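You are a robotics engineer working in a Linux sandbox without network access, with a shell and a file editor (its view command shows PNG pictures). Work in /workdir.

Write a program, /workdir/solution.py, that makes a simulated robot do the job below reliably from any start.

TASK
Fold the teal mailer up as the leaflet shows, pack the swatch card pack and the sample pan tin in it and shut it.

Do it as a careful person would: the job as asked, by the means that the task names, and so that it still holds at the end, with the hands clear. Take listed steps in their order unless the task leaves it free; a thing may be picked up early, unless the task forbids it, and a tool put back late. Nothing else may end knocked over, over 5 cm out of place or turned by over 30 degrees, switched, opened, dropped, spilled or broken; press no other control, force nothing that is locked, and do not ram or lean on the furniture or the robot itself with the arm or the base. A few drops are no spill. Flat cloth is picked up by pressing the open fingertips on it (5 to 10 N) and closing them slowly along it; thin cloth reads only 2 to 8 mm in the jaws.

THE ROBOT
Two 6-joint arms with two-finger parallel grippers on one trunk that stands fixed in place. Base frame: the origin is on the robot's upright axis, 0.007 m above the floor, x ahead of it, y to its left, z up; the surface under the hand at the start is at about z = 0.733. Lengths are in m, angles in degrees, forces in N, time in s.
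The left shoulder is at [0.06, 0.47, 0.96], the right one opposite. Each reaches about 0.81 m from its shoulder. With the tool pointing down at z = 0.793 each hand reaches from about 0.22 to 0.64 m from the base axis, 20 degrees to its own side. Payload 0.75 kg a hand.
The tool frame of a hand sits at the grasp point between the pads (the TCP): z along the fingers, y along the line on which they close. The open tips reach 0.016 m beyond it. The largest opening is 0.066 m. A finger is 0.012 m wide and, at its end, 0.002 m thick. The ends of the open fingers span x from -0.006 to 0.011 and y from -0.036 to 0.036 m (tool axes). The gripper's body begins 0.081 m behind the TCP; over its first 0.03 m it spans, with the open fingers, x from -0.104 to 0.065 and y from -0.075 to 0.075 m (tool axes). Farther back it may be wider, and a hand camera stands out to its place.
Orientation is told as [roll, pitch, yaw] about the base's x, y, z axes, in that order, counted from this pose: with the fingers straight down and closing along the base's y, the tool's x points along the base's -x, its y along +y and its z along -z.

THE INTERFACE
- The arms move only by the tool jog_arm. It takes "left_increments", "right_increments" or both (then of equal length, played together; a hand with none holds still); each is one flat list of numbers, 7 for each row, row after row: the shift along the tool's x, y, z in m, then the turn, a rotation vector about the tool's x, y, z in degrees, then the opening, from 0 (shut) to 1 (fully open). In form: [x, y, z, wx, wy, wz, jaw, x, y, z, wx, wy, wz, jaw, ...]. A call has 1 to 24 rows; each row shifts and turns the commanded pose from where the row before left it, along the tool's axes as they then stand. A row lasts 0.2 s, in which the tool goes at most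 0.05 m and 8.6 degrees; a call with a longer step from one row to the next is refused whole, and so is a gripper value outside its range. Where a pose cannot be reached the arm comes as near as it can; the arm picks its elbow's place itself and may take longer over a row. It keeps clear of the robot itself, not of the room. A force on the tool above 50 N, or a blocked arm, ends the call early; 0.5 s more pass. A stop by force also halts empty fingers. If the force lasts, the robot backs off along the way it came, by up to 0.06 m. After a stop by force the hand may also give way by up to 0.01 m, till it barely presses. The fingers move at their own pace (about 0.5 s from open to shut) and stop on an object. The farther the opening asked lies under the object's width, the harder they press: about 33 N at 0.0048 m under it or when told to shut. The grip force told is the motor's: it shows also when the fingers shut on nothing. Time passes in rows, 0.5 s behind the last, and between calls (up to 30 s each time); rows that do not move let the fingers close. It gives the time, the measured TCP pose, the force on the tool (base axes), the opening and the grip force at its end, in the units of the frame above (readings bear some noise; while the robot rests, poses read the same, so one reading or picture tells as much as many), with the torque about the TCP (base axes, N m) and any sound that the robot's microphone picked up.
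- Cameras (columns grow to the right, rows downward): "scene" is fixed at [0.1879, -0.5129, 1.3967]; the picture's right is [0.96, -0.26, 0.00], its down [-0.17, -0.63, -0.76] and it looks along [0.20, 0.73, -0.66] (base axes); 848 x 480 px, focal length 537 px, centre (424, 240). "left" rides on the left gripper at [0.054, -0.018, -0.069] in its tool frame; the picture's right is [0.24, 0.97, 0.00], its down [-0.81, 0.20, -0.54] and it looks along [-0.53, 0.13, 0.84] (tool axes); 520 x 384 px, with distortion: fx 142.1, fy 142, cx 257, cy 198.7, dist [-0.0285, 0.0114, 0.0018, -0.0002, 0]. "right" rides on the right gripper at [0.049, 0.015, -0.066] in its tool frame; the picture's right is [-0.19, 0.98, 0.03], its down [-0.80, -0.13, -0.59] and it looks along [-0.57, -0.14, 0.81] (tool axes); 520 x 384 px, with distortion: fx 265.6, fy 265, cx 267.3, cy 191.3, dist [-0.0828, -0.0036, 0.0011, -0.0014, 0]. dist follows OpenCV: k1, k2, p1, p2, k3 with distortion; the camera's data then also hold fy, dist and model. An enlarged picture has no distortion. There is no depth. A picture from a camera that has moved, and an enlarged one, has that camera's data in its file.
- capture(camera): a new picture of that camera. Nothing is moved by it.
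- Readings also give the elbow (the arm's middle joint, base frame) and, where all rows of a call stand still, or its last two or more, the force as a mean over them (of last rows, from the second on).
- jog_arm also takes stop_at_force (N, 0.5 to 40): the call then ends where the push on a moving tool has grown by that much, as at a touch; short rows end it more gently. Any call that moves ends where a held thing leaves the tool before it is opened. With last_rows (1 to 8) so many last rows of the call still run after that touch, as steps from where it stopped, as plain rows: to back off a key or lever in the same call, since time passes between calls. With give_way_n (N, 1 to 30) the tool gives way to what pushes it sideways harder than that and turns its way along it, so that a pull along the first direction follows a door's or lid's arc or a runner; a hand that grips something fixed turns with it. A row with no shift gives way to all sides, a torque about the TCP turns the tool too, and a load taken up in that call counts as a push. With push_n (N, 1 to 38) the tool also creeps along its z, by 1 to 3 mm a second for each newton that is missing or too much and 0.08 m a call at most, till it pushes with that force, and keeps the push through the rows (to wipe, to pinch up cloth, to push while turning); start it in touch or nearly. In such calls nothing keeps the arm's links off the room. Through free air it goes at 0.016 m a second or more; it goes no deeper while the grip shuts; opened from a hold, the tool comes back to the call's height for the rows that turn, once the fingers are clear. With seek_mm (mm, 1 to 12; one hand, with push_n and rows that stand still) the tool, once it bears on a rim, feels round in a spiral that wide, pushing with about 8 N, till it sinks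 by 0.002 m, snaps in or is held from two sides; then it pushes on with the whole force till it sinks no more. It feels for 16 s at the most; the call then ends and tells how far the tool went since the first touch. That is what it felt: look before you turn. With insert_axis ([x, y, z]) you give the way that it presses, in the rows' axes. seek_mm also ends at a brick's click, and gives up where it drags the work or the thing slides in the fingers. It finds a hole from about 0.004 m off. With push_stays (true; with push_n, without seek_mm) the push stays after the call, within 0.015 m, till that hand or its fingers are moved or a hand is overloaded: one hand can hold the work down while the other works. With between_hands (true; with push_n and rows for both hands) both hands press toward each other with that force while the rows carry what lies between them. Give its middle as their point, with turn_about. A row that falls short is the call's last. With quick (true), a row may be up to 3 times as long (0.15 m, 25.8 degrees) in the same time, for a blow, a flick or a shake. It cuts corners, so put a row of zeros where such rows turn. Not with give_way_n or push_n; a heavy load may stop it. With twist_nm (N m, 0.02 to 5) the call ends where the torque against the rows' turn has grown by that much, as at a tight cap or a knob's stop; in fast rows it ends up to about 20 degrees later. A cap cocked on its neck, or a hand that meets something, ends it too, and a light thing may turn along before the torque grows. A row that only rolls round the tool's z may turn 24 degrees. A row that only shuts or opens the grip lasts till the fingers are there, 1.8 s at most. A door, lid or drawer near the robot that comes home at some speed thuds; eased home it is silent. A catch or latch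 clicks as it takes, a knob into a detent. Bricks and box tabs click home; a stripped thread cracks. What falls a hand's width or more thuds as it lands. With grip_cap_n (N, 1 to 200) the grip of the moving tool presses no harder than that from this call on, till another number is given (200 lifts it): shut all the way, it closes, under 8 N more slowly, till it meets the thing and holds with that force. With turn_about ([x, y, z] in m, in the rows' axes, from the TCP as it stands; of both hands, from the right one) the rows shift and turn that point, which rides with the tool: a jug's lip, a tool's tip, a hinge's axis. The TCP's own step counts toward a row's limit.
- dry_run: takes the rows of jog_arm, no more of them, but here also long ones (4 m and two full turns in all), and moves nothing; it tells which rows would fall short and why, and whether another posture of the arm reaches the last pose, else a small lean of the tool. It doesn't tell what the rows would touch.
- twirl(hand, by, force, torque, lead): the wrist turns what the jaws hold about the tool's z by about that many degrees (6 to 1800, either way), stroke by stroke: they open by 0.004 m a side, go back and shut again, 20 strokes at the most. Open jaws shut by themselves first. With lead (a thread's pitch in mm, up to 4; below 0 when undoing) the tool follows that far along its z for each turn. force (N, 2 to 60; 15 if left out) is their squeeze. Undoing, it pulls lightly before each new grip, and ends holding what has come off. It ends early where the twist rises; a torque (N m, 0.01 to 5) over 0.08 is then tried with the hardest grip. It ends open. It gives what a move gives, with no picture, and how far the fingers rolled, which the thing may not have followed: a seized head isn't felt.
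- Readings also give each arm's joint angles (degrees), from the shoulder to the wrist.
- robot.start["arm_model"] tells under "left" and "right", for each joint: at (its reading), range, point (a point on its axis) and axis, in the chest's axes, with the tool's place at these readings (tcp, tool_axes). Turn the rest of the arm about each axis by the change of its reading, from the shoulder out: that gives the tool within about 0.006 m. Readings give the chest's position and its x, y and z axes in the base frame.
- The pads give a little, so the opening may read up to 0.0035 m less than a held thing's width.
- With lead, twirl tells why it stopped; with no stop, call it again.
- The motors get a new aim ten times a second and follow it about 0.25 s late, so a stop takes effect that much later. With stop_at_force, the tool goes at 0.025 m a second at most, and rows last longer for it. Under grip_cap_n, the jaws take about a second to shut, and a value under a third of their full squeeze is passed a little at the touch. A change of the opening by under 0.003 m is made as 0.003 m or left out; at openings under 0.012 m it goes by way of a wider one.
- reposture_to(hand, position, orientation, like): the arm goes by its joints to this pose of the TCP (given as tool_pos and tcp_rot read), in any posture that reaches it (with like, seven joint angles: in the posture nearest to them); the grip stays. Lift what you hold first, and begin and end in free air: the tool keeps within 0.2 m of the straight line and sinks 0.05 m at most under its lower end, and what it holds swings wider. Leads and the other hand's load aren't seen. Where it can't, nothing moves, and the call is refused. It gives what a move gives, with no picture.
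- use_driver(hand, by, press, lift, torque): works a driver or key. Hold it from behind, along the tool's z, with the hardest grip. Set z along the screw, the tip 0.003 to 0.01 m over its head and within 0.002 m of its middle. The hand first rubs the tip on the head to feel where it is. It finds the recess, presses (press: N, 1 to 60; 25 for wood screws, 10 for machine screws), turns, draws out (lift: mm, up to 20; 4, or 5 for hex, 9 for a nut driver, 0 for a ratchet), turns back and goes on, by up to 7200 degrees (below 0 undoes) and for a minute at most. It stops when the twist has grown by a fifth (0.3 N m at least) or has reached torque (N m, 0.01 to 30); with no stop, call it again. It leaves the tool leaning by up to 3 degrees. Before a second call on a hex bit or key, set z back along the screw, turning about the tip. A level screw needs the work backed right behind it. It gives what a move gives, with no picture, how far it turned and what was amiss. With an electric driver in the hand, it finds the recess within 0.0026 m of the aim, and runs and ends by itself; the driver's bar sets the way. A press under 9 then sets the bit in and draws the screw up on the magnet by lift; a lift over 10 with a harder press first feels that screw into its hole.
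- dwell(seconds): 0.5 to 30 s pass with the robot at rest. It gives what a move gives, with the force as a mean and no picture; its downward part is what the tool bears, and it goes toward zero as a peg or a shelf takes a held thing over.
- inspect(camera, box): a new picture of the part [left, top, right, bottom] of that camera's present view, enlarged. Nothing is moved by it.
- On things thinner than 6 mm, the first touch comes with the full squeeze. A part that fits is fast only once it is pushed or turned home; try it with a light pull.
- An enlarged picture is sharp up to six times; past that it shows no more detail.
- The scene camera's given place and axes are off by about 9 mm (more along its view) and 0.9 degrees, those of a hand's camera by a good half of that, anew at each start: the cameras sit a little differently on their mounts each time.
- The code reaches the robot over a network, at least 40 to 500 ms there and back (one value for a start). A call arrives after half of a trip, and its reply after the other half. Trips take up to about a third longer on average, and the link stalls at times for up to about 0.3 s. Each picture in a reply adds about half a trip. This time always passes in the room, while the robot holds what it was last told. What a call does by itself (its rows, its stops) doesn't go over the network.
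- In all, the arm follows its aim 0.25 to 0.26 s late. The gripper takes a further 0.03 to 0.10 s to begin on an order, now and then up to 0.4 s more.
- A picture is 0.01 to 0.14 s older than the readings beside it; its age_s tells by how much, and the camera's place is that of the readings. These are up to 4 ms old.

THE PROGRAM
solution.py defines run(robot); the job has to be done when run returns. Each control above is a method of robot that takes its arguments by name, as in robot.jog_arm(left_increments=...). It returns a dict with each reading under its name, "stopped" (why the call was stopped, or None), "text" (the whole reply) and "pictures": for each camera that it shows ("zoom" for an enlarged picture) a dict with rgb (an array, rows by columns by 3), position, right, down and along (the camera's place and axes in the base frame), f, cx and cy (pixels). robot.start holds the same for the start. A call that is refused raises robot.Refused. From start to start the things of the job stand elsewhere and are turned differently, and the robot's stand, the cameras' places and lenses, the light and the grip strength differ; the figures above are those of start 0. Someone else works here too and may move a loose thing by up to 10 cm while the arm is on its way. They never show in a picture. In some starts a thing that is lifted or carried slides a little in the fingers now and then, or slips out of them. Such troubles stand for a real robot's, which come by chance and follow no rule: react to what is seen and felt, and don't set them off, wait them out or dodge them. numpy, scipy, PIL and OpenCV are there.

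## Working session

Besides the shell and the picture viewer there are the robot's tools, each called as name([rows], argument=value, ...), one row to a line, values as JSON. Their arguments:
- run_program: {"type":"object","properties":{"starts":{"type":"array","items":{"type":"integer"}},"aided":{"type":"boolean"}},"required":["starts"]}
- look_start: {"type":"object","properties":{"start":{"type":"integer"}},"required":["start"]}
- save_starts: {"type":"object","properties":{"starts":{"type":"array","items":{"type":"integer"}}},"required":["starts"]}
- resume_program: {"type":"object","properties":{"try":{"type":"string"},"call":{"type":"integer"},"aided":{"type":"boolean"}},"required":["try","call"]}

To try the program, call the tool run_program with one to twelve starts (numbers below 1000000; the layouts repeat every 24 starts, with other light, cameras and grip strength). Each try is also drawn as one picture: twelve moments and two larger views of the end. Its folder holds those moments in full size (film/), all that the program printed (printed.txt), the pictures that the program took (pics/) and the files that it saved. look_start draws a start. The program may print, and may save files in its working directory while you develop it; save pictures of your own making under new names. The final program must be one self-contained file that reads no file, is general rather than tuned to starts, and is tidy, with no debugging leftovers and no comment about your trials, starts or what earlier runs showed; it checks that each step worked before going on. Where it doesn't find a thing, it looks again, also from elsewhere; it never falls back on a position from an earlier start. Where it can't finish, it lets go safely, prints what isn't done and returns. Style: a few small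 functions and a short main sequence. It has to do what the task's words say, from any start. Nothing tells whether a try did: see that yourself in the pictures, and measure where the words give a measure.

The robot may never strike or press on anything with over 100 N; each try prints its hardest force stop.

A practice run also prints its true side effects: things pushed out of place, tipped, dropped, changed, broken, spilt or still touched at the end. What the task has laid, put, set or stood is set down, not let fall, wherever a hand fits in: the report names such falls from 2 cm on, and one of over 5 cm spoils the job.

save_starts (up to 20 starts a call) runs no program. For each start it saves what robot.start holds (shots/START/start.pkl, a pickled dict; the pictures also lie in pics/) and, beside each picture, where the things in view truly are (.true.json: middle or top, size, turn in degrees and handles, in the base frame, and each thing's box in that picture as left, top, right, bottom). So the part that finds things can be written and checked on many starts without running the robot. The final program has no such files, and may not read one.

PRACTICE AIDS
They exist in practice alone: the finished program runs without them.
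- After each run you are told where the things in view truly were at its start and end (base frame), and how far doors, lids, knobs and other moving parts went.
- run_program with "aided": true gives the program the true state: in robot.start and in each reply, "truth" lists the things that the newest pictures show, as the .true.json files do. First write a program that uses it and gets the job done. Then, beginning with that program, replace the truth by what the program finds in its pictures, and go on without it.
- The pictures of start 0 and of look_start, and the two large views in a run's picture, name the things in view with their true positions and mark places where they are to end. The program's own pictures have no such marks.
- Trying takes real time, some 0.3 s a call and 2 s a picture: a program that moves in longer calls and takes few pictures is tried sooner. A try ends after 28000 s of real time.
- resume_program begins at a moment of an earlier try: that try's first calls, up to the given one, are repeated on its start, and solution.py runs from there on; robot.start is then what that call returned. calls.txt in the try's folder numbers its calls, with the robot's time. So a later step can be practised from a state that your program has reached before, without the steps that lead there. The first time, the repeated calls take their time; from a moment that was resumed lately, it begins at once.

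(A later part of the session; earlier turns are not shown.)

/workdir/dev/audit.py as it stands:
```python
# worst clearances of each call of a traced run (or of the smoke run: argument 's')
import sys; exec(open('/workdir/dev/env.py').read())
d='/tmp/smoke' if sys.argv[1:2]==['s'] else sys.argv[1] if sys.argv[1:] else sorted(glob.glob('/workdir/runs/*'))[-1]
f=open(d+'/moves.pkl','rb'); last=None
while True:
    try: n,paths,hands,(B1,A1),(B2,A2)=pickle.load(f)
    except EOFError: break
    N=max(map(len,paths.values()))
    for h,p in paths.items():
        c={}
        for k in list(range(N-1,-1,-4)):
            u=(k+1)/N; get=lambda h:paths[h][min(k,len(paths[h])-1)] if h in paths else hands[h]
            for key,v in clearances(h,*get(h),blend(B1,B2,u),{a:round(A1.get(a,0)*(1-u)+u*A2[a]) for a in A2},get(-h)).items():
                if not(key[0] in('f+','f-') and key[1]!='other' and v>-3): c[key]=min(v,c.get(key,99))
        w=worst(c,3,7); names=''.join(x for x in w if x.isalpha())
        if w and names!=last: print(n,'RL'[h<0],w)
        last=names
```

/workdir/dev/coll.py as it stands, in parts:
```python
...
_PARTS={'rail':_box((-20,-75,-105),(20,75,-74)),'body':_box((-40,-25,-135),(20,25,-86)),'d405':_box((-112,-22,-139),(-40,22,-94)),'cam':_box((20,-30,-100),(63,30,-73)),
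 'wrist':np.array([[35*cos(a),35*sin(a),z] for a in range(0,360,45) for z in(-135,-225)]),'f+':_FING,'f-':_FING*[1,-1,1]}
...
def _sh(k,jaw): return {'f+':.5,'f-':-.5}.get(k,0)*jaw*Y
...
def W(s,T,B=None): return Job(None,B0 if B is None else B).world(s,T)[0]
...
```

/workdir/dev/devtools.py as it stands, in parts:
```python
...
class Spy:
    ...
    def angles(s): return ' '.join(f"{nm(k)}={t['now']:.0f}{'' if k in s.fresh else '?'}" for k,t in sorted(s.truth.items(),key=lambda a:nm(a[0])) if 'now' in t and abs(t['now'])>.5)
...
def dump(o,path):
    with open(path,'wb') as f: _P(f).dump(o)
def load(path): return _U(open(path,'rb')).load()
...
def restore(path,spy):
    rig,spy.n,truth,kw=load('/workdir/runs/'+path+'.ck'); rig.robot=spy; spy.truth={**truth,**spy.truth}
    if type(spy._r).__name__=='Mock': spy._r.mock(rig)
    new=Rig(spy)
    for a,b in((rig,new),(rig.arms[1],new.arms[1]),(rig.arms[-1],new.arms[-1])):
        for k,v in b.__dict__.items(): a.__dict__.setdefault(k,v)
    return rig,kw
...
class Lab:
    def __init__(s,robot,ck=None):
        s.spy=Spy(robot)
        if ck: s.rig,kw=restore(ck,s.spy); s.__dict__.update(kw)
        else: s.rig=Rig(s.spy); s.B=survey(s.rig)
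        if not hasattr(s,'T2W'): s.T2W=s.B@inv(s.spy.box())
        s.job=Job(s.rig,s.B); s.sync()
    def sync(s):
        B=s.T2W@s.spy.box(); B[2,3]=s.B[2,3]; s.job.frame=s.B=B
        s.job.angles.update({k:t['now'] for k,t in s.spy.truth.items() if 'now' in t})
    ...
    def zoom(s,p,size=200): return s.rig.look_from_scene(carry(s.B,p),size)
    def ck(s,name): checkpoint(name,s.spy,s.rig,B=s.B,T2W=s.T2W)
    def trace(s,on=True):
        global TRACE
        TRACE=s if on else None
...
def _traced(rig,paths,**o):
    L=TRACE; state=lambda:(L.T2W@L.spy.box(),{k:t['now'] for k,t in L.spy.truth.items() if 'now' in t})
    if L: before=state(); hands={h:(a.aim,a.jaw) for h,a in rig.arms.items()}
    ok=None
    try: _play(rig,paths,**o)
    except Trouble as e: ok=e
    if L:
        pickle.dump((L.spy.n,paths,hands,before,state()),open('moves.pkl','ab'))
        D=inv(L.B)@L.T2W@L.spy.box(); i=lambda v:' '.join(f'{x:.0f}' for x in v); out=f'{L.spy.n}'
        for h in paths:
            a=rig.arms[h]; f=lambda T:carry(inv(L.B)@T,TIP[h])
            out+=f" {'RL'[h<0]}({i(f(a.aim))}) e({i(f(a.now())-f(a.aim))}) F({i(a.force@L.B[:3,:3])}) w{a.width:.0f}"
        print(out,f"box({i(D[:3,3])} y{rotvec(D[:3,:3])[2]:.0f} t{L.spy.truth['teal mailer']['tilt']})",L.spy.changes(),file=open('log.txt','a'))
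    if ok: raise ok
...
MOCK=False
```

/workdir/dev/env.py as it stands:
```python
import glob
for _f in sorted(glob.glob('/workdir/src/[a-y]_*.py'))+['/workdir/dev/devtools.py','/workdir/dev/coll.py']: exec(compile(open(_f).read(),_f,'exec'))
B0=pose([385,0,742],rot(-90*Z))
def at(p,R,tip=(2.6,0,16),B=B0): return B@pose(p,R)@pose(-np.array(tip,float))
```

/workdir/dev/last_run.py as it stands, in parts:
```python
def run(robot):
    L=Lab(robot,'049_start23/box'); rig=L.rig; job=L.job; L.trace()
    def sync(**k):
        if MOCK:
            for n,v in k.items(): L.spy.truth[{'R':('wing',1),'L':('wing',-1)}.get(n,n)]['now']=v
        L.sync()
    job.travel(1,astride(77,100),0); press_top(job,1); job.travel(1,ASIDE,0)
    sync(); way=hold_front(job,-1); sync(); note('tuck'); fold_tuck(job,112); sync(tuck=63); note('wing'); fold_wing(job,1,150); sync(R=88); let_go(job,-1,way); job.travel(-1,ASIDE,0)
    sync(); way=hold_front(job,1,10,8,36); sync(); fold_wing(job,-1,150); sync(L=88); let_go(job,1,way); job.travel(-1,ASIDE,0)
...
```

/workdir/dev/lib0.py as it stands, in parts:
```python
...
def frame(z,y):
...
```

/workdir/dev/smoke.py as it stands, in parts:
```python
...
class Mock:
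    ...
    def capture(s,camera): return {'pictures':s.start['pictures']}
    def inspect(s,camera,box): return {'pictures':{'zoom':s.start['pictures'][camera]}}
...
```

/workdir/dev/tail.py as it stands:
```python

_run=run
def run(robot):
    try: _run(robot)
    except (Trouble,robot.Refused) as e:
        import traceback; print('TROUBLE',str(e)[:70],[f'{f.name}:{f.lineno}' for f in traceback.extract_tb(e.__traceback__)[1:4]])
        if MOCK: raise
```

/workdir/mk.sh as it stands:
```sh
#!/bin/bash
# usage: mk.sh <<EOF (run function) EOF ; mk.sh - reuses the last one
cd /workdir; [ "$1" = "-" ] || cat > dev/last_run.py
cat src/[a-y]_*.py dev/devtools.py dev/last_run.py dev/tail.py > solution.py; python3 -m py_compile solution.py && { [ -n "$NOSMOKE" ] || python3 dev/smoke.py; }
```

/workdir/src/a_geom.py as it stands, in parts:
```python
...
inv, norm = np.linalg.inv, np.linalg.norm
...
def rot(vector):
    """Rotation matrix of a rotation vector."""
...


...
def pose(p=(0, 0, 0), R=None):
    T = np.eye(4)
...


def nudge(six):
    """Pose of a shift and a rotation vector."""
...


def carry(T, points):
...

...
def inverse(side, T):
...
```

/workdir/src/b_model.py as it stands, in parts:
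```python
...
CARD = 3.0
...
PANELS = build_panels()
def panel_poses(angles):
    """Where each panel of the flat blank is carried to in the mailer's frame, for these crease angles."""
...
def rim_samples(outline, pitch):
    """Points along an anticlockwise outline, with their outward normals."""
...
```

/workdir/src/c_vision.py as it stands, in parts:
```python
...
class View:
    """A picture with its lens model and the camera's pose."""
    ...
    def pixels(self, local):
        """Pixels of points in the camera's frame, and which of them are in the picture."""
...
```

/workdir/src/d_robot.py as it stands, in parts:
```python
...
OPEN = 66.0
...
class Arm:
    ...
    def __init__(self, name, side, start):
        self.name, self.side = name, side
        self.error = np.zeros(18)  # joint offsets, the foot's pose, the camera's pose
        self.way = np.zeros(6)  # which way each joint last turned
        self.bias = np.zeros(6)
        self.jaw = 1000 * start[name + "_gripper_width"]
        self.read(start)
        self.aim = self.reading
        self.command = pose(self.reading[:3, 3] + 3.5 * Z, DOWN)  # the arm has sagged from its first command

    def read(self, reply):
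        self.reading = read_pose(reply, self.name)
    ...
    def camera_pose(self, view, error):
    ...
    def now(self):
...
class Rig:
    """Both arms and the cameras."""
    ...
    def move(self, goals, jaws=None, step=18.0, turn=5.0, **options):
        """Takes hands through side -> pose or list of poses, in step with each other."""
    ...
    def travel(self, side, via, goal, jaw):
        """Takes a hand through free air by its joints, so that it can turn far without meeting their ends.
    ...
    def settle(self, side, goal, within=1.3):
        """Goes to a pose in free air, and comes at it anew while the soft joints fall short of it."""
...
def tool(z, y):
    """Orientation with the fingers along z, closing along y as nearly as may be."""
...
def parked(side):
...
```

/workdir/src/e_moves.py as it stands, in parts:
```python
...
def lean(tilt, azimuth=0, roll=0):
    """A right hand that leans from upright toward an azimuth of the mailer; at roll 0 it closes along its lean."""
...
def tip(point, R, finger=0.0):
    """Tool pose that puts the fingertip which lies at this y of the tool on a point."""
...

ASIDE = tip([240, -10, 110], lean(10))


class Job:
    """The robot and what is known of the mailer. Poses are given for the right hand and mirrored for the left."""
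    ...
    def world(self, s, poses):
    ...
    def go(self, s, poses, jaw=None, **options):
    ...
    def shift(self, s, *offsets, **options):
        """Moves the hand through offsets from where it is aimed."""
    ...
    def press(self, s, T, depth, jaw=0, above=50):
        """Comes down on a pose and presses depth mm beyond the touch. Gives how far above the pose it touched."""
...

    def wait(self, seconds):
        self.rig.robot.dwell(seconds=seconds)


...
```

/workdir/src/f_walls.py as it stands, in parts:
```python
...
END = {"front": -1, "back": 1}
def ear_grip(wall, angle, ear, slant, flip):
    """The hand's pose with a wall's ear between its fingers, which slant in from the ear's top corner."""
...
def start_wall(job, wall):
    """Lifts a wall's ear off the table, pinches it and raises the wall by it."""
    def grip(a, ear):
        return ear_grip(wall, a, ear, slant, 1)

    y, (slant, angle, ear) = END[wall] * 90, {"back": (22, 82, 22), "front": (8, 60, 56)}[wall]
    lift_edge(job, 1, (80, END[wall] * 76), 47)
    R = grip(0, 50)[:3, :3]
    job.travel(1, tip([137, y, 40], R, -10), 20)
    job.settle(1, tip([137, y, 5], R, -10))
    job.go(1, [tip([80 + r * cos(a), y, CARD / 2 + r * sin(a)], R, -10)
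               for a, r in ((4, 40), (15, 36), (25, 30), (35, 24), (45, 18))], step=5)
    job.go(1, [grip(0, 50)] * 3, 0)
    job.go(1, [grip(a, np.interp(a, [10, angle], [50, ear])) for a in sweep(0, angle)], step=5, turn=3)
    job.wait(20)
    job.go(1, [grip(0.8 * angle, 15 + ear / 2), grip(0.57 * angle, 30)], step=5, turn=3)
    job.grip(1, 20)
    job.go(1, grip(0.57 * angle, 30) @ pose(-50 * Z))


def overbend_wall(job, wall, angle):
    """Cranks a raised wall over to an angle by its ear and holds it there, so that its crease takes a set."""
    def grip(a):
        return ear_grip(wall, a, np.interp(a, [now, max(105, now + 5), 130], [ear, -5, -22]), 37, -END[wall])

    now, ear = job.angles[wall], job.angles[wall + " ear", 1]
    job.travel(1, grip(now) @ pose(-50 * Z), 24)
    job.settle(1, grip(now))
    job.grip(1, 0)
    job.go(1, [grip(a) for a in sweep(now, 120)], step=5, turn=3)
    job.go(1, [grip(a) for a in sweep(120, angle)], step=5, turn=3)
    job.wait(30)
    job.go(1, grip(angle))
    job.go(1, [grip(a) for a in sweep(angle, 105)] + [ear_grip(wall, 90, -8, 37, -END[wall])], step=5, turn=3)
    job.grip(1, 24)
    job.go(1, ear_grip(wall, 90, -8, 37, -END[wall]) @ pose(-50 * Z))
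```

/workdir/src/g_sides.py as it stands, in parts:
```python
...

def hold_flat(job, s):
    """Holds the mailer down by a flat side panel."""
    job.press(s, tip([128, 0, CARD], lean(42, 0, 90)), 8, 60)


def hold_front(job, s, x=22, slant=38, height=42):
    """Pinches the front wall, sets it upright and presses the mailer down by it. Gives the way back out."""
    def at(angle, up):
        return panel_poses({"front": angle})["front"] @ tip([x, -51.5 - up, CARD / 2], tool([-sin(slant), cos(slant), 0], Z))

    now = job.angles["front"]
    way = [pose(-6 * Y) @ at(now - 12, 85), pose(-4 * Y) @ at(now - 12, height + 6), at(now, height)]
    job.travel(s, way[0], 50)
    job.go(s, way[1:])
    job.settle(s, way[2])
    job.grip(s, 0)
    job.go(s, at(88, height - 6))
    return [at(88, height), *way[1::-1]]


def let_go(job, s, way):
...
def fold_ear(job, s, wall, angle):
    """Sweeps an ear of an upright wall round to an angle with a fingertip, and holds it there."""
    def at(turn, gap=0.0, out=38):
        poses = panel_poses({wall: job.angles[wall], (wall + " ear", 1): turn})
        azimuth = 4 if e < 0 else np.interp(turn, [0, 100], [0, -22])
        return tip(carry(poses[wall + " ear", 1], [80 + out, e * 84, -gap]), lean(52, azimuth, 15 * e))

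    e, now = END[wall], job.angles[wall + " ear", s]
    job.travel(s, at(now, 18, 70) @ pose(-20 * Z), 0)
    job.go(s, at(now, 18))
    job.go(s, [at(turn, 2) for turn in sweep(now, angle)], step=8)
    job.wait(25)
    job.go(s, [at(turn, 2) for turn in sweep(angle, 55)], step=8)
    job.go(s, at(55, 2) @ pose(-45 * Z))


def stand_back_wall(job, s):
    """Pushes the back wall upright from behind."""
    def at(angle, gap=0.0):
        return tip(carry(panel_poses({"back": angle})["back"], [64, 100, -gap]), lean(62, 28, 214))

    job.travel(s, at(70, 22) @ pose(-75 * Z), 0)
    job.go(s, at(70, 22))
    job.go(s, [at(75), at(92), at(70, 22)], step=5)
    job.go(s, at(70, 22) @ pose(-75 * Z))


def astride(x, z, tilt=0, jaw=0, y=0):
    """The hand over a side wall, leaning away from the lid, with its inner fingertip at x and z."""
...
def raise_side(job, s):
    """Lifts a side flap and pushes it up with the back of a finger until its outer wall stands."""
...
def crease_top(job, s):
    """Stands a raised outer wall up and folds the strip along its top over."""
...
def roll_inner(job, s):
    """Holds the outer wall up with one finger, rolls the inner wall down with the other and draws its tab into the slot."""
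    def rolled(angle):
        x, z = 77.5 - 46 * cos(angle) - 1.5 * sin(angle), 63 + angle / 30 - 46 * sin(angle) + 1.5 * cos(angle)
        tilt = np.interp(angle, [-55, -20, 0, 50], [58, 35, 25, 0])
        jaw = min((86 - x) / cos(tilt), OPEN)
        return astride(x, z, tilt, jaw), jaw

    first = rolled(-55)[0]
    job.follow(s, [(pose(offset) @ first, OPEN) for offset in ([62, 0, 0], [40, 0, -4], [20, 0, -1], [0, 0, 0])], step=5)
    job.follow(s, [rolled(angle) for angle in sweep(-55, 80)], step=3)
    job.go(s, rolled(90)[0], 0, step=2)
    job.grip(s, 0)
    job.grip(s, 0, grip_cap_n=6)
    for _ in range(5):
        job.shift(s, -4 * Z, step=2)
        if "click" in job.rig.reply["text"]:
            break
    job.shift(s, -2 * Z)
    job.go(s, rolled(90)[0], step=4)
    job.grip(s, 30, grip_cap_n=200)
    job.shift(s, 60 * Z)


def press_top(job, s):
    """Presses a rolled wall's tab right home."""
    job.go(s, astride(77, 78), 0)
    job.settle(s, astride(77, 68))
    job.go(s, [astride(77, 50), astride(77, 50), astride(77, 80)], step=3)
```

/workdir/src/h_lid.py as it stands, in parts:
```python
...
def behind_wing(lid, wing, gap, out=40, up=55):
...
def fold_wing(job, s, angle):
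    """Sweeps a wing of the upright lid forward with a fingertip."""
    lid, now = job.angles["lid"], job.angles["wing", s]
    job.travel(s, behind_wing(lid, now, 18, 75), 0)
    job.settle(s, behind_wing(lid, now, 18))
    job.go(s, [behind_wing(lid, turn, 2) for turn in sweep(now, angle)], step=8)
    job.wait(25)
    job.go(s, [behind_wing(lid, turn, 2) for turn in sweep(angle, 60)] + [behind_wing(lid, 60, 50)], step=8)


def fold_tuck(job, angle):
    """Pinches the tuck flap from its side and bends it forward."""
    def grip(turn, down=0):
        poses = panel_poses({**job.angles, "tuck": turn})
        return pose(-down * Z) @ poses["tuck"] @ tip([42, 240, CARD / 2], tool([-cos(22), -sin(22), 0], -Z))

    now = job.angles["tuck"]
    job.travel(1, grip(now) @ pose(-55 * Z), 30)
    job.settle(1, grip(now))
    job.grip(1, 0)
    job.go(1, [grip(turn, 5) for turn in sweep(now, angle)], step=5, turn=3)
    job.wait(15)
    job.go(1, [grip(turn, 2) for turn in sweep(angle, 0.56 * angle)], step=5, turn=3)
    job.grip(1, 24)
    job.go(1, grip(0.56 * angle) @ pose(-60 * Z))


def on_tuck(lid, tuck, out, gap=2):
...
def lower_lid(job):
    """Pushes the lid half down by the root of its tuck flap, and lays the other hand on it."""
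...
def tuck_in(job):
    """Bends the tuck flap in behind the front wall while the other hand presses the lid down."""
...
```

View /workdir/view/a.png

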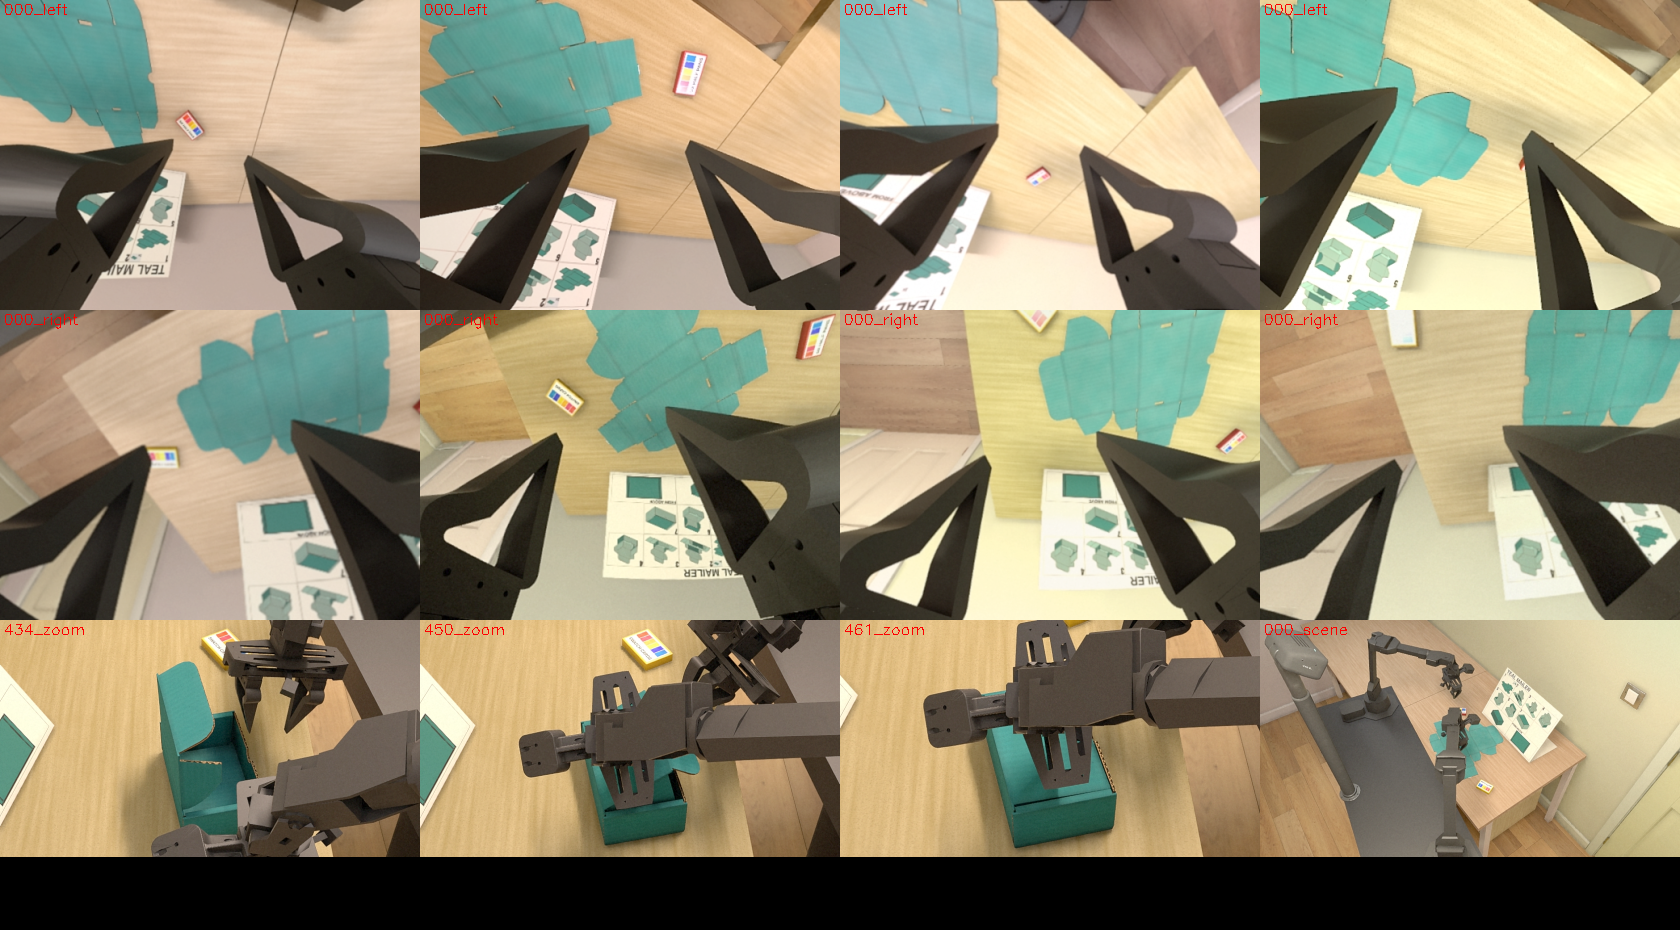

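save_starts(starts=[26,50,74,42,66,44])

```text
shots/26: start.pkl, pics/000_scene.true.json, pics/000_right.true.json, pics/000_left.true.json
shots/50: start.pkl, pics/000_scene.true.json, pics/000_right.true.json, pics/000_left.true.json
shots/74: start.pkl, pics/000_scene.true.json, pics/000_right.true.json, pics/000_left.true.json
shots/42: start.pkl, pics/000_scene.true.json, pics/000_right.true.json, pics/000_left.true.json
shots/66: start.pkl, pics/000_scene.true.json, pics/000_right.true.json, pics/000_left.true.json
shots/44: start.pkl, pics/000_scene.true.json, pics/000_right.true.json, pics/000_left.true.json
```

```bash
cd /workdir && python3 - <<'E'
import json,glob
for s in (2,26,50,74,18,42,66,20,44):
    T={}
    for f in glob.glob(f'shots/{s}/pics/*.true.json'):
        for t in json.load(open(f))['things']: T[t['name']]=t
    print(s,' '.join(f"{n[:8]}({t['centre'][0]*1000:.0f},{t['centre'][1]*1000:.0f};{t.get('yaw',0):.0f} t{t['tilt']} {[int(1000*v) for v in t['size']]})" for n,t in sorted(T.items()) if not n.startswith('teal mailer ')))
E
python3 dev/ortho.py 2 26 50 74 18 42 66 44
```

```text
2 sample p(622,142;-36 t0 [67, 42, 17]) swatch c(268,-359;-142 t0 [76, 51, 18]) teal mai(408,-108;-176 t0 [166, 103, 3])
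26 sample p(622,142;-36 t0 [67, 42, 17]) swatch c(268,-359;-142 t0 [76, 51, 18]) teal mai(408,-108;-176 t0 [166, 103, 3])
50 sample p(622,142;-36 t0 [67, 42, 17]) swatch c(268,-359;-142 t0 [76, 51, 18]) teal mai(408,-107;-176 t0 [166, 103, 3])
74 sample p(622,142;-36 t0 [67, 42, 17]) swatch c(268,-359;-142 t0 [76, 51, 18]) teal mai(408,-108;-176 t0 [166, 103, 3])
18 sample p(474,309;-30 t0 [73, 46, 19]) swatch c(360,-195;121 t0 [70, 47, 17]) teal mai(337,93;-94 t0 [166, 103, 3])
42 sample p(474,309;-30 t0 [73, 46, 19]) swatch c(360,-195;121 t0 [70, 47, 17]) teal mai(337,93;-94 t0 [166, 103, 3])
66 sample p(474,309;-30 t0 [73, 46, 19]) swatch c(360,-195;121 t0 [70, 47, 17]) teal mai(337,93;-94 t0 [166, 103, 3])
20 sample p(305,296;-145 t0 [68, 42, 18]) swatch c(409,-200;-25 t0 [70, 47, 17]) teal mai(377,59;-113 t0 [166, 103, 3])
44 sample p(305,296;-145 t0 [68, 42, 18]) swatch c(409,-200;-25 t0 [70, 47, 17]) teal mai(377,59;-113 t0 [166, 103, 3])
```

View /workdir/view/ortho.png

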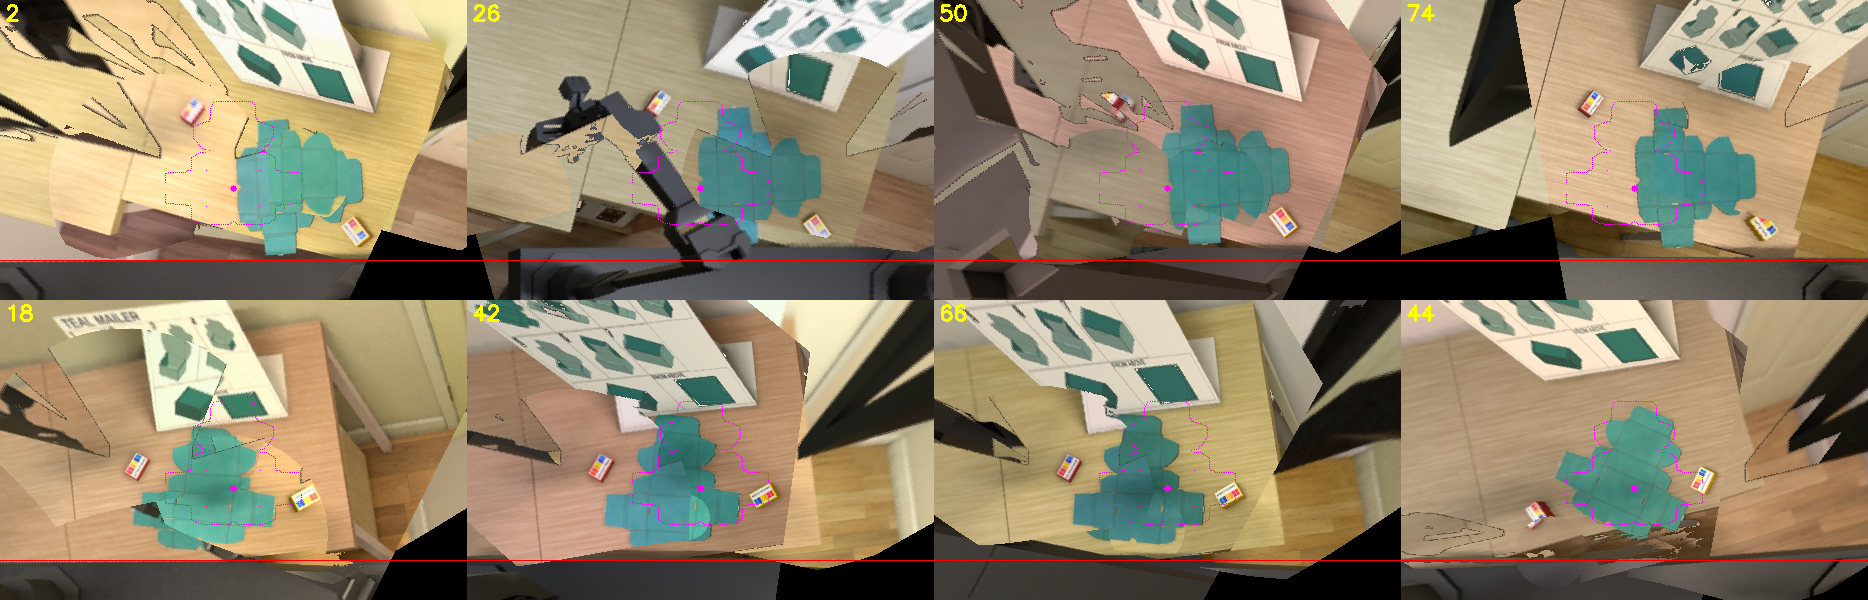

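```bash
cd /workdir && ls runs/033_start23 | head -20; for r in 026 033 034 049; do f=$(ls runs/${r}_start23/*.py 2>/dev/null | head -1); [ -n "$f" ] && awk '/^def run/{c++} c==1' $f | head -24; done
```

```text
calls.txt
film
film.png
log.txt
moves.pkl
pics
printed.txt
solution.py
walls.ck
def run(robot):
    L=Lab(robot); rig=L.rig; at=L.at; a=rig.arms[1]
    R={s:tool([-.3*s,0,-1],-X) for s in(1,-1)}
    rig.move({s:at([s*110,0,60],R[s]) for s in R},{-1:0,1:0})
    rig.settle({s:at([s*110,0,10],R[s]) for s in R})
    for s in R: rig.touch(s,at([s*110,0,3],R[s]),6)
    G=pose([390,0,L.B[2,3]],rot(-90*Z))
    rig.move({s:G@inv(L.B)@rig.arms[s].aim for s in R},step=6)
    rig.move({s:pose(60*Z)@rig.arms[s].aim for s in R}); L.sync(); print(L.B[:3,3],rotvec(L.B[:3,:3]))
    L.ck('placed'); L.trace()
    RL=tool([.8,0,-1],-X); tip=TIP[1]=(2.6,-33,16)
    for name,xh,xe,y,hold,tilt in ((('front ear',1),80,127,-75,[10,-70],12),(('back ear',1),80,127,75,[10,70],20),(('inner',1),141,203,28,[60,28],12)):
        L.sync(); note(name)
        RR=tool([-sin(tilt),0,-cos(tilt)],-X); L.trace(0)
        rig.move({-1:at([*hold,50],RL),1:at([xe+4,y,60],RR,tip)},{-1:0,1:66}); rig.settle({-1:at([*hold,10],RL),1:at([xe+4,y,8],RR,tip)},within=1.5)
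        rig.touch(-1,at([*hold,3],RL),8)
        z=carry(inv(L.B)@rig.touch(1,at([xe+4,y,0],RR,tip),3),tip)[2]; L.trace()
        rig.move({1:at([xe-8,y,z-3],RR,tip)},step=2)
        def arc(a,r): return [xh+r*cos(a),y,r*sin(a)]
        for an in (10,20,30,45): rig.move({1:at(arc(an,xe-xh-8),RR,tip)},step=3)
        rig.move({1:at(arc(45,xe-xh+15),RR,tip)},step=3)
        rig.move({s:pose(50*Z)@rig.arms[s].aim for s in(1,-1)})
    L.ck('up')
def run(robot):
    L=Lab(robot,'026_start23/placed'); rig=L.rig; job=L.job; L.trace(); M=type(robot).__name__=='Mock'
    job.press(-1,tip([128,0,3],lean(42,0,90)),8,60)
    for w in('back','front'): note(w); start_wall(job,w); L.sync()
    for w in('front','back'):
        L.zoom([0,0,30],300); L.sync()
        if M: job.angles.update({w:40,(w+' ear',1):28})
        note(w); overbend_wall(job,w,153)
    job.shift(-1,50*Z); L.zoom([0,0,30],300)
    L.rep(1); L.ck('walls')
def run(robot):
    L=Lab(robot,'033_start23/walls'); rig=L.rig; job=L.job; L.trace()
    hold_flat(job,-1)
    for w in('back','front'): note(w); fold_ear(job,1,w,145); L.sync()
    let_go(job,-1); job.go(-1,ASIDE@pose(R=rot(-60*Z))); hold_front(job,1); L.zoom([0,0,30],300)
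    for w in('back','front'): note(w); fold_ear(job,-1,w,145); L.sync()
    L.zoom([0,0,30],300)
    L.rep(1); L.ck('ears')
def run(robot):
    L=Lab(robot,'034_start23/ears'); rig=L.rig; job=L.job; L.trace()
    stand_back_wall(job,-1); L.sync()
    for s in (-1,1):
        for f in (raise_side,crease_top,roll_inner,press_top):
            note(f.__name__); f(job,s)
        L.zoom([0,0,30],250); L.sync()
        if s<0:
            job.travel(s,ASIDE,0); let_go(job,1); job.travel(1,ASIDE,0); L.sync(); hold_front(job,-1); L.sync(); L.ck('left')
    let_go(job,-1); job.travel(1,ASIDE,0); job.travel(-1,ASIDE,0); L.zoom([0,0,30],250); L.sync(); L.rep(1); L.ck('box')

_run=run
```

```bash
cd /workdir && for r in 033 034; do grep -E "=|#" runs/${r}_start23/log.txt | sed "s/-0\([ )]\)/0\1/g" | cut -c1-130; done
```

```text
# back
65 R(76 76 38) e(9 7 0) F(14 -8 4) w66 box(1 3 1 y1 t0) Rbe=38
67 R(99 76 46) e(0 0 0) F(-9 9 -3) w66 box(1 3 1 y1 t0) Rbe=18
70 R(129 90 11) e(-1 0 -2) F(5 -12 5) w20 box(1 3 1 y1 t0) Rbe=16
74 R(85 90 21) e(3 2 0) F(9 -12 3) w20 box(1 3 1 y1 t0) Rbe=44
75 R(92 90 15) e(1 3 2) F(-4 11 0) w2 box(1 4 1 y1 t0) Rbe=50
77 R(97 50 41) e(3 2 -1) F(-1 4 4) w2 box(1 3 1 y0 t0) Rbe=23 back=80
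79 R(96 71 36) e(3 0 0) F(5 -8 6) w2 box(1 3 0 y0 t0) Rbe=30 back=46
80 R(96 71 36) e(3 0 -1) F(4 -7 4) w20 box(1 3 1 y0 t0) Rbe=26 back=42
# front
92 R(76 -76 38) e(13 1 -6) F(21 -7 3) w66 box(1 0 1 y0 t0) Rfe=30
94 R(99 -76 46) e(0 0 -1) F(-7 5 -4) w66 box(0 0 1 y0 t0) Rfe=24
97 R(129 -90 11) e(0 0 -2) F(4 -3 5) w20 box(0 0 1 y0 t0) Rfe=17
98 R(129 -90 11) e(0 1 -1) F(3 -4 4) w20 box(0 0 1 y0 t0) Rfe=18
99 R(85 -90 21) e(2 1 -2) F(7 -4 3) w20 box(1 0 1 y0 t0) Rfe=44
100 R(92 -90 15) e(0 1 1) F(-3 2 3) w2 box(0 0 1 y0 t0) Rfe=49
102 R(90 -58 42) e(0 0 0) F(4 -7 3) w2 box(1 1 1 y0 t0) Rfe=55 front=60
104 R(96 -78 31) e(0 1 0) F(-4 6 -7) w2 box(1 1 1 y0 t1) Rfe=29 front=33
# front
116 R(97 -36 37) e(0 0 2) F(4 -7 3) w2 box(0 0 1 y1 t0) Rfe=-14 front=118
117 R(97 -20 25) e(0 -1 6) F(11 -12 9) w3 box(1 2 1 y1 t0) Lfe=-16 Rfe=-20 front=144
119 R(97 -20 25) e(0 -1 5) F(7 -9 8) w3 box(0 2 0 y1 t0) Lfe=-23 Rfe=-22 front=145
121 R(98 -54 40) e(1 2 1) F(-3 6 -5) w2 box(1 1 1 y1 t0) Lfe=-11 Ltop=1 Rfe=-9 front=89
122 R(98 -54 40) e(0 0 0) F(-3 5 -6) w24 box(1 1 0 y1 t0) Rfe=-4 front=86
# back
130 R(96 75 33) e(0 0 -1) F(3 -5 3) w2 box(0 0 0 y0 t0) Rbe=25 back=40
132 R(97 36 37) e(1 0 0) F(-3 6 -5) w2 box(0 0 1 y0 t0) Rbe=-15
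133 R(97 20 25) e(1 3 5) F(-1 5 6) w3 box(0 -1 1 y0 t0) Lbe=-16 Rbe=-20
135 R(97 20 25) e(1 3 5) F(-3 4 8) w3 box(0 -1 0 y0 t0) Lbe=-22
137 R(98 54 40) e(1 0 -1) F(5 -8 3) w2 box(0 -1 1 y0 t0) Lbe=-10 Rbe=-9
138 R(98 54 40) e(1 -1 -1) F(3 -8 4) w24 box(0 -1 1 y0 t0) Rbe=-4 back=85
143 L(-128 0 53) e(-1 -1 -2) F(2 3 -5) w60 box(0 0 1 y0 t0) Lbe=-10 Lfe=-11 Ltop=1 Rbe=-4 Rfe=-4 back=85 front=86
# back
154 R(51 30 36) e(1 1 -2) F(7 -6 4) w0 box(1 0 0 y0 t0) Rbe=140 back=71
156 R(105 25 36) e(0 0 -3) F(3 -6 4) w0 box(1 1 0 y0 t0) Rbe=84
# front
161 R(51 -29 36) e(0 3 -1) F(2 -1 3) w0 box(0 0 1 y0 t0) Rfe=139 front=75
163 R(105 -25 36) e(0 0 -4) F(-4 6 -6) w0 box(1 0 1 y0 t0) Rfe=83
172 R(42 -62 40) e(0 2 1) F(6 -5 6) w36 box(-1 0 0 y0 t0) front=77
174 R(42 -62 40) e(-1 4 2) F(3 -2 6) w2 box(-1 4 1 y1 t0) back=69 front=75
175 R(42 -53 37) e(-1 4 7) F(9 -6 12) w2 box(0 5 1 y0 t1) front=87
# back
178 L(-114 86 24) e(-6 1 -4) F(-7 -7 6) w0 box(-1 5 2 y1 t1) Lbe=-13
179 L(-51 39 40) e(-2 -2 -5) F(-5 -5 3) w0 box(-1 4 2 y1 t1) Lbe=141 Rfe=82
181 L(-105 34 42) e(-3 -1 -3) F(-3 -7 2) w0 box(-1 5 2 y1 t1) Lbe=84
# front
186 L(-51 -28 35) e(-4 0 -5) F(2 7 -3) w0 box(0 0 2 y-1 t1) Lfe=150
188 L(-105 -24 35) e(0 -1 -3) F(3 6 -6) w0 box(-1 -1 1 y0 t1) Lfe=90
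```

```bash
cd /workdir && python3 - <<'E'
import re
def sub(f,a,b):
    s=open(f).read(); assert s.count(a)==1,(f,a,s.count(a)); open(f,'w').write(s.replace(a,b))
open('dev/sub.py','w').write('''def sub(f,a,b):
    import glob; f=glob.glob(f'/workdir/src/{f}_*.py')[0] if len(f)==1 else f
    s=open(f).read(); assert s.count(a)==1,(f,a,s.count(a)); open(f,'w').write(s.replace(a,b))
def redef(f,name,new):
    """replace a function/method (by name) with new source"""
    import glob,ast; f=glob.glob(f'/workdir/src/{f}_*.py')[0] if len(f)==1 else f
    s=open(f).read(); L=s.split('\\n'); n=[x for x in ast.walk(ast.parse(s)) if isinstance(x,(ast.FunctionDef,ast.ClassDef)) and x.name==name]; assert len(n)==1,(f,name,len(n))
    a,b=n[0].lineno-1,n[0].end_lineno
    if not new:
        while b<len(L) and not L[b].strip(): b+=1
    L[a:b]=new.strip('\\n').split('\\n') if new else []; open(f,'w').write('\\n'.join(L))
''')
exec(open('dev/sub.py').read())
redef('d','look','''
    def look(self, side, points=None):
        """A picture from a hand's camera, enlarged to these points if any are given."""
        arm = self.arms[side]
        if points is None:
            view = arm.lens = View(self.robot.capture(camera=arm.name)["pictures"][arm.name])
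        else:
            uv, seen = arm.lens.pixels(carry(inv(arm.now() @ arm.mount @ nudge(arm.error[12:])), points))
            box = [int(v) for v in (*np.maximum(uv[seen].min(0) - 12, 0), *np.minimum(uv[seen].max(0) + 12, arm.lens.size))]
            view = View(self.robot.inspect(camera=arm.name, box=box)["pictures"]["zoom"])
        view.side, view.reading = side, arm.reading
        view.pose = arm.camera_pose(view, arm.error)
        return view
''')
sub('d','''        self.aim = self.reading
''','''        self.aim = self.reading
        self.lens = View(start["pictures"][name])
        self.mount = inv(self.reading) @ self.lens.told
''')
sub('e','''ASIDE = tip([240, -10, 110], lean(10))
''','''ASIDE = tip([240, -10, 110], lean(10))
ABOVE = tip([160, -35, 205], lean(27))
''')
sub('e','''    def wait(self, seconds):''','''    def look(self, s, changes=()):
        """Looks at the mailer from above a hand's side; changes are the angles expected of creases that were worked on."""
        self.angles.update(changes)
        self.travel(s, ABOVE, OPEN)
        poses = panel_poses(self.angles)
        points = np.vstack([carry(self.frame @ poses[name], rim_samples(PANELS[name][3], 20)[0]) for name in PANELS])
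        self.locate(self.rig.look(s, points), list(changes))

    def wait(self, seconds):''')
redef('g','hold_flat','''
def hold_flat(job, s):
    """Holds the mailer down by a flat side panel. Gives the way back out."""
    T = tip([128, 0, CARD], lean(42, 0, 90))
    job.press(s, T, 8, 60)
    return [pose(3 * Z) @ T, pose(50 * Z) @ T]
''')
sub('g','''    job.go(s, way[1:])


def fold_ear''','''    job.go(s, way[1:])
    job.travel(s, ASIDE, OPEN)


def fold_ear''')
sub('f','''    job.go(1, grip(0.57 * angle, 30) @ pose(-50 * Z))
''','''    job.go(1, grip(0.57 * angle, 30) @ pose(-50 * Z))
    job.look(1, {wall: 0.53 * angle, (wall + " ear", 1): 27})
''')
sub('f','''    job.go(1, ear_grip(wall, 90, -8, 37, -END[wall]) @ pose(-50 * Z))
''','''    job.go(1, ear_grip(wall, 90, -8, 37, -END[wall]) @ pose(-50 * Z))
    job.look(1, {wall: 85, (wall + " ear", 1): -4, (wall + " ear", -1): -10})
''')
sub('g','''    job.go(s, at(55, 2) @ pose(-45 * Z))
''','''    job.go(s, at(55, 2) @ pose(-45 * Z))
    job.look(s, {wall: 78, (wall + " ear", s): 85})
''')
sub('g','''    job.go(s, [at(75), at(92), at(70, 22)], step=5)
    job.go(s, at(70, 22) @ pose(-75 * Z))
''','''    job.go(s, [at(75), at(92), at(70, 22)], step=5)
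    job.go(s, at(70, 22) @ pose(-75 * Z))
    job.look(s, {"back": 84})
''')
sub('g','''    job.shift(s, 60 * Z)
''','''    job.shift(s, 60 * Z)
    job.look(s, {("outer", s): 90, ("top", s): 85, ("inner", s): 93, "back": 88})
''')
sub('g','''    job.go(s, astride(77, 78), 0)
''','''    job.travel(s, astride(77, 100), 0)
''')
sub('g','''astride(77, 50), astride(77, 80)], step=3)
''','''astride(77, 50), astride(77, 80)], step=3)
    job.look(s, {("top", s): 92, ("inner", s): 88})
''')
sub('h','''+ [behind_wing(lid, 60, 50)], step=8)
''','''+ [behind_wing(lid, 60, 50)], step=8)
    job.look(s, {("wing", s): 89})
''')
sub('h','''    job.go(1, grip(0.56 * angle) @ pose(-60 * Z))
''','''    job.go(1, grip(0.56 * angle) @ pose(-60 * Z))
    job.look(1, {"lid": 3, "tuck": 0.56 * angle})
''')
sub('dev/devtools.py','''    new=Rig(spy)
''','''    st=spy.start; first=pickle.load(open('/workdir/shots/%s/start.pkl'%path.split('/')[0].split('start')[1],'rb')); spy.start=first
    new=Rig(spy); spy.start=st
''')
sub('dev/devtools.py','''        s.job=Job(s.rig,s.B); s.sync()
''','''        s.job=Job(s.rig,s.B); s.sync(); s.job.locate=s.cheat
    def cheat(s,view,loose):
        if MOCK: return
        z=s.zoom([0,20,50],330); prior=(s.job.frame,dict(s.job.angles)); s.sync()
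        pickle.dump(dict(n=s.spy.n,views=[(v.lens,v.pose,v.side) for v in(view,z)],prior=prior,loose=loose,true=(s.T2W@s.spy.box(),dict(s.job.angles)),tilt=s.spy.truth['teal mailer']['tilt'],
            hands={h:(a.now(),a.width) for h,a in s.rig.arms.items()}),open('looks.pkl','ab'))
    def item(s,name):
        t=s.spy.truth[name]; l,w,h=1000*np.array(t['size']); return s.T2W@pose(1000*np.array(t['centre'])-h/2*Z,rot((t['yaw']-90)*Z)),(w,l,h)
''')
sub('dev/devtools.py','''state=lambda:(L.T2W''','''state=lambda:(L.job.frame,dict(L.job.angles)) if MOCK else (L.T2W''')
E
cat > src/i_items.py <<'E'
# ---------------------------------------------------------------- the things to pack

HAND = np.array([[x, s * y, z] for s in (1, -1) for x, y, z in (
    (20, 75, -74), (-20, 75, -74), (27, 59, -53), (-28, 59, -53), (-112, 22, -94), (63, 30, -73), (0, 36, 16))])


def slack(side, T):
    """How far (mm or degrees) a pose is from the ends of the joints and from the robot's platform."""
    q, corners = inverse(side, T), carry(T, HAND)
    return min(68 - q[1], q[2] - 22, 170 - abs(q[3]), q[4] - 10, 122 - q[4], 170 - abs(q[5]),
               (corners[:, ::2] - [175, 835]).max(1).min())


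def clasp(tilt):
    """The hand round a thing's long sides, in the thing's frame."""
    return tip([0, 2, 5], rot(tilt * X) @ tool(-Z, X))


def pack(job, s, item, x):
    rig = job.rig
    T = max((item @ pose(R=rot(turn * Z)) @ clasp(17) for turn in (0, 180)), key=lambda T: slack(s, T))
    rig.travel(s, parked(s), pose(60 * Z) @ T, OPEN)
    rig.settle(s, pose(22 * Z) @ T)
    rig.move({s: T}, step=5)
    job.grip(s, 0, grip_cap_n=14)
    job.grip(s, 0)
    rig.move({s: pose(100 * Z) @ T}, step=12)
    T = pose([s * x, 4, CARD]) @ clasp(17)
    rig.travel(s, *job.world(s, [pose([170, -20, 130]) @ T, pose([90, -12, 85]) @ T]), 0)
    job.go(s, [pose([0, -12, 85]) @ T], step=12)
    job.settle(s, pose(68 * Z) @ T)
    job.go(s, T, step=5)
    job.grip(s, rig.arms[s].width + 8)
    job.go(s, pose([0, -8, 80]) @ T, step=8, grip_cap_n=200)


def shove(job, s, start, end):
    """Pushes a thing along the mailer's floor, away from the hand's side."""
    def at(x, z):
        return tip([x, 4, z], rot(17 * X) @ tool(-Z, X))
    job.go(s, at(start, 80), 0)
    job.go(s, [at(start, 10), at(end, 10), at(end + 5, 10), at(end + 5, 85)], step=5)


E
cat > src/j_main.py <<'E'
# ---------------------------------------------------------------- the job

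def fold_walls(job):
    way = hold_flat(job, -1)
    job.look(1)
    for wall in ("back", "front"):
        start_wall(job, wall)
    for wall in ("front", "back"):
        overbend_wall(job, wall, 155)
    for wall in ("back", "front"):
        fold_ear(job, 1, wall, 145)
    let_go(job, -1, way)


def fold_sides(job):
    for s in (-1, 1):
        way = hold_front(job, -s)
        job.look(s, {"front": 88})
        if s < 0:
            for wall in ("back", "front"):
                fold_ear(job, s, wall, 145)
            stand_back_wall(job, s)
        raise_side(job, s)
        crease_top(job, s)
        roll_inner(job, s)
        press_top(job, s)
        if s < 0:
            let_go(job, -s, way)
    let_go(job, -1, way)


def crease_lid(job):
    way = hold_front(job, -1)
    job.look(1)
    fold_tuck(job, 112)
    fold_wing(job, 1, 150)
    let_go(job, -1, way)
    way = hold_front(job, 1, 10, 8, 36)
    job.look(-1)
    fold_wing(job, -1, 150)
    let_go(job, 1, way)


E
./mk.sh <<'E'
def run(robot):
    L=Lab(robot,'026_start23/placed'); rig=L.rig; job=L.job; L.trace()
    if MOCK: job.frame=pose([385,0,742],rot(-90*Z))
    fold_walls(job); L.ck('walls'); fold_sides(job); job.look(1); L.ck('box')
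    T,size=L.item('swatch card pack'); pack(job,1,T,-20); shove(job,1,-20+size[0]/2+14,-64+size[0]+2); job.look(1)
    print(carry(inv(job.frame),L.item('swatch card pack')[0][:3,3])); job.travel(1,ASIDE,OPEN)
    T,size=L.item('sample pan tin'); pack(job,-1,T,24); job.look(-1)
    print([carry(inv(job.frame),L.item(n)[0][:3,3]) for n in('swatch card pack','sample pan tin')]); L.ck('packed')
    crease_lid(job); job.look(1); job.travel(-1,ASIDE,0); L.ck('creased'); lower_lid(job); tuck_in(job); job.travel(1,ASIDE,0); job.look(-1,{'lid':90,'tuck':88}); job.look(1)
E
python3 dev/audit.py s | grep -E "other|joint|platform|table"
```

```text
smoke ok 374 [((107, 'right'), array([  61.,   23.,  120., -176.,    7.,  -33.])), ((108, 'right'), array([ 58.,  30., 117., 175.,  12., -27.])), ((186, 'right'), array([  61.,   21.,  120., -176.,    7.,  -33.])), ((187, 'right'), array([ 59.,  21., 119., 175.,  10., -26.])), ((192, 'left'), array([ 62.,  23., 120., 177.,   6., -34.])), ((193, 'left'), array([ 61.,  25., 119., 173.,   8., -31.]))]
88 R d405/table=3
90 R d405/table=5 d405/Rinn=7
102 R rail/Rinn=2 rail/table=5
120 R rail/Rinn=2 rail/table=5
158 R joint/q3=-9 joint/q4lo=-1
188 L rail/Lwin=5 joint/q1=4
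243 R joint/q3=-9 joint/q4lo=-1
304 L joint/q3=-9 joint/q4lo=-1
359 L joint/q4lo=3
390 L joint/q4lo=3
```

```bash
cd /workdir && python3 - <<'E'
exec(open('dev/sub.py').read())
sub('dev/devtools.py','''pickle.dump((L.spy.n,paths''','''import traceback; who=[f'{f.name}:{f.lineno}' for f in traceback.extract_stack() if callable(globals().get(f.name)) and f.name!='_traced'][-1]
        pickle.dump((f'{L.spy.n} {who}',paths''')
E
cat > dev/region.py <<'E'
# feasibility of the smoke run's poses when the mailer lies elsewhere
exec(open('/workdir/dev/env.py').read())
f=open('/tmp/smoke/moves.pkl','rb'); S=[]
while True:
    try: n,paths,hands,(B1,A1),_=pickle.load(f)
    except EOFError: break
    who=n.split()[1].split(':')[0]
    for h,p in paths.items():
        ks=[len(p)-1] if len(p)>10 and any(norm((T-W(h,ASIDE,B1))[:3,3])<1 for T,_ in p) else range(len(p)-1,-1,-4)
        S+=[(who,h,inv(B1)@p[k][0],p[k][1]) for k in ks if abs((inv(B1)@p[k][0])[0,3])<235 or who!='pack']
def sl(h,T,jaw):
    q=inverse(h,T); w=carry(T,np.vstack([_PARTS[k]+_sh(k,jaw) for k in _PARTS]))
    return min((69-q[1],'q1'),(q[2]-25,'q2'),(173-abs(q[3]),'q3'),(q[4]-8,'q4lo'),(124-q[4],'q4hi'),(173-abs(q[5]),'q5'),(np.maximum(w[:,0]-173,w[:,2]-833).min(),'plat'))
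if __name__=='__main__':
  for x,y,yaw in [(385,0,-90),(340,0,-90),(360,0,-90),(410,0,-90),(385,30,-90),(385,-30,-90),(385,0,-80),(385,0,-100)]:
    B=pose([x,y,731],rot(yaw*Z)); worst_={}
    for who,h,T,jaw in S:
        k=who+'.'+'RL'[h<0]; worst_[k]=min(worst_.get(k,(99,'')),sl(h,B@T,jaw))
    print(x,y,yaw,' '.join(f'{k}:{v[1]}={v[0]:.0f}' for k,v in worst_.items() if v[0]<5))
E
./mk.sh - >/dev/null; python3 dev/region.py
```

```text
385 0 -90 let_go.L:q3=-6 hold_front.R:q3=-6 stand_back_wall.L:q1=3 let_go.R:q3=-6 hold_front.L:q3=-6
340 0 -90 start_wall.R:plat=1 overbend_wall.R:plat=-17 let_go.L:plat=-2 hold_front.R:plat=-5 let_go.R:plat=-2 hold_front.L:plat=-5 tuck_in.R:plat=-6
360 0 -90 overbend_wall.R:plat=2 let_go.L:q4lo=0 hold_front.R:q3=-1 let_go.R:q4lo=2 hold_front.L:q3=-1
410 0 -90 start_wall.R:q1=-1 let_go.L:q4lo=-1 hold_front.R:q4lo=-1 stand_back_wall.L:q1=-4 let_go.R:q4lo=-1 hold_front.L:q4lo=-1
385 30 -90 start_wall.R:q1=2 let_go.L:q3=2 hold_front.R:q3=-5 let_go.R:q4lo=-3 hold_front.L:q3=2 pack.R:q1=4
385 -30 -90 let_go.L:q4lo=-3 hold_front.R:q3=2 stand_back_wall.L:q1=-1 let_go.R:q3=2 hold_front.L:q3=-5 pack.L:q1=3
385 0 -80 start_wall.R:q1=-15 let_go.L:q4lo=-7 roll_inner.L:q4lo=5 hold_front.L:q4lo=-7
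385 0 -100 overbend_wall.R:plat=-12 hold_front.R:q4lo=-3 stand_back_wall.L:q1=-18 let_go.R:q5=-2 roll_inner.R:q4lo=5
```

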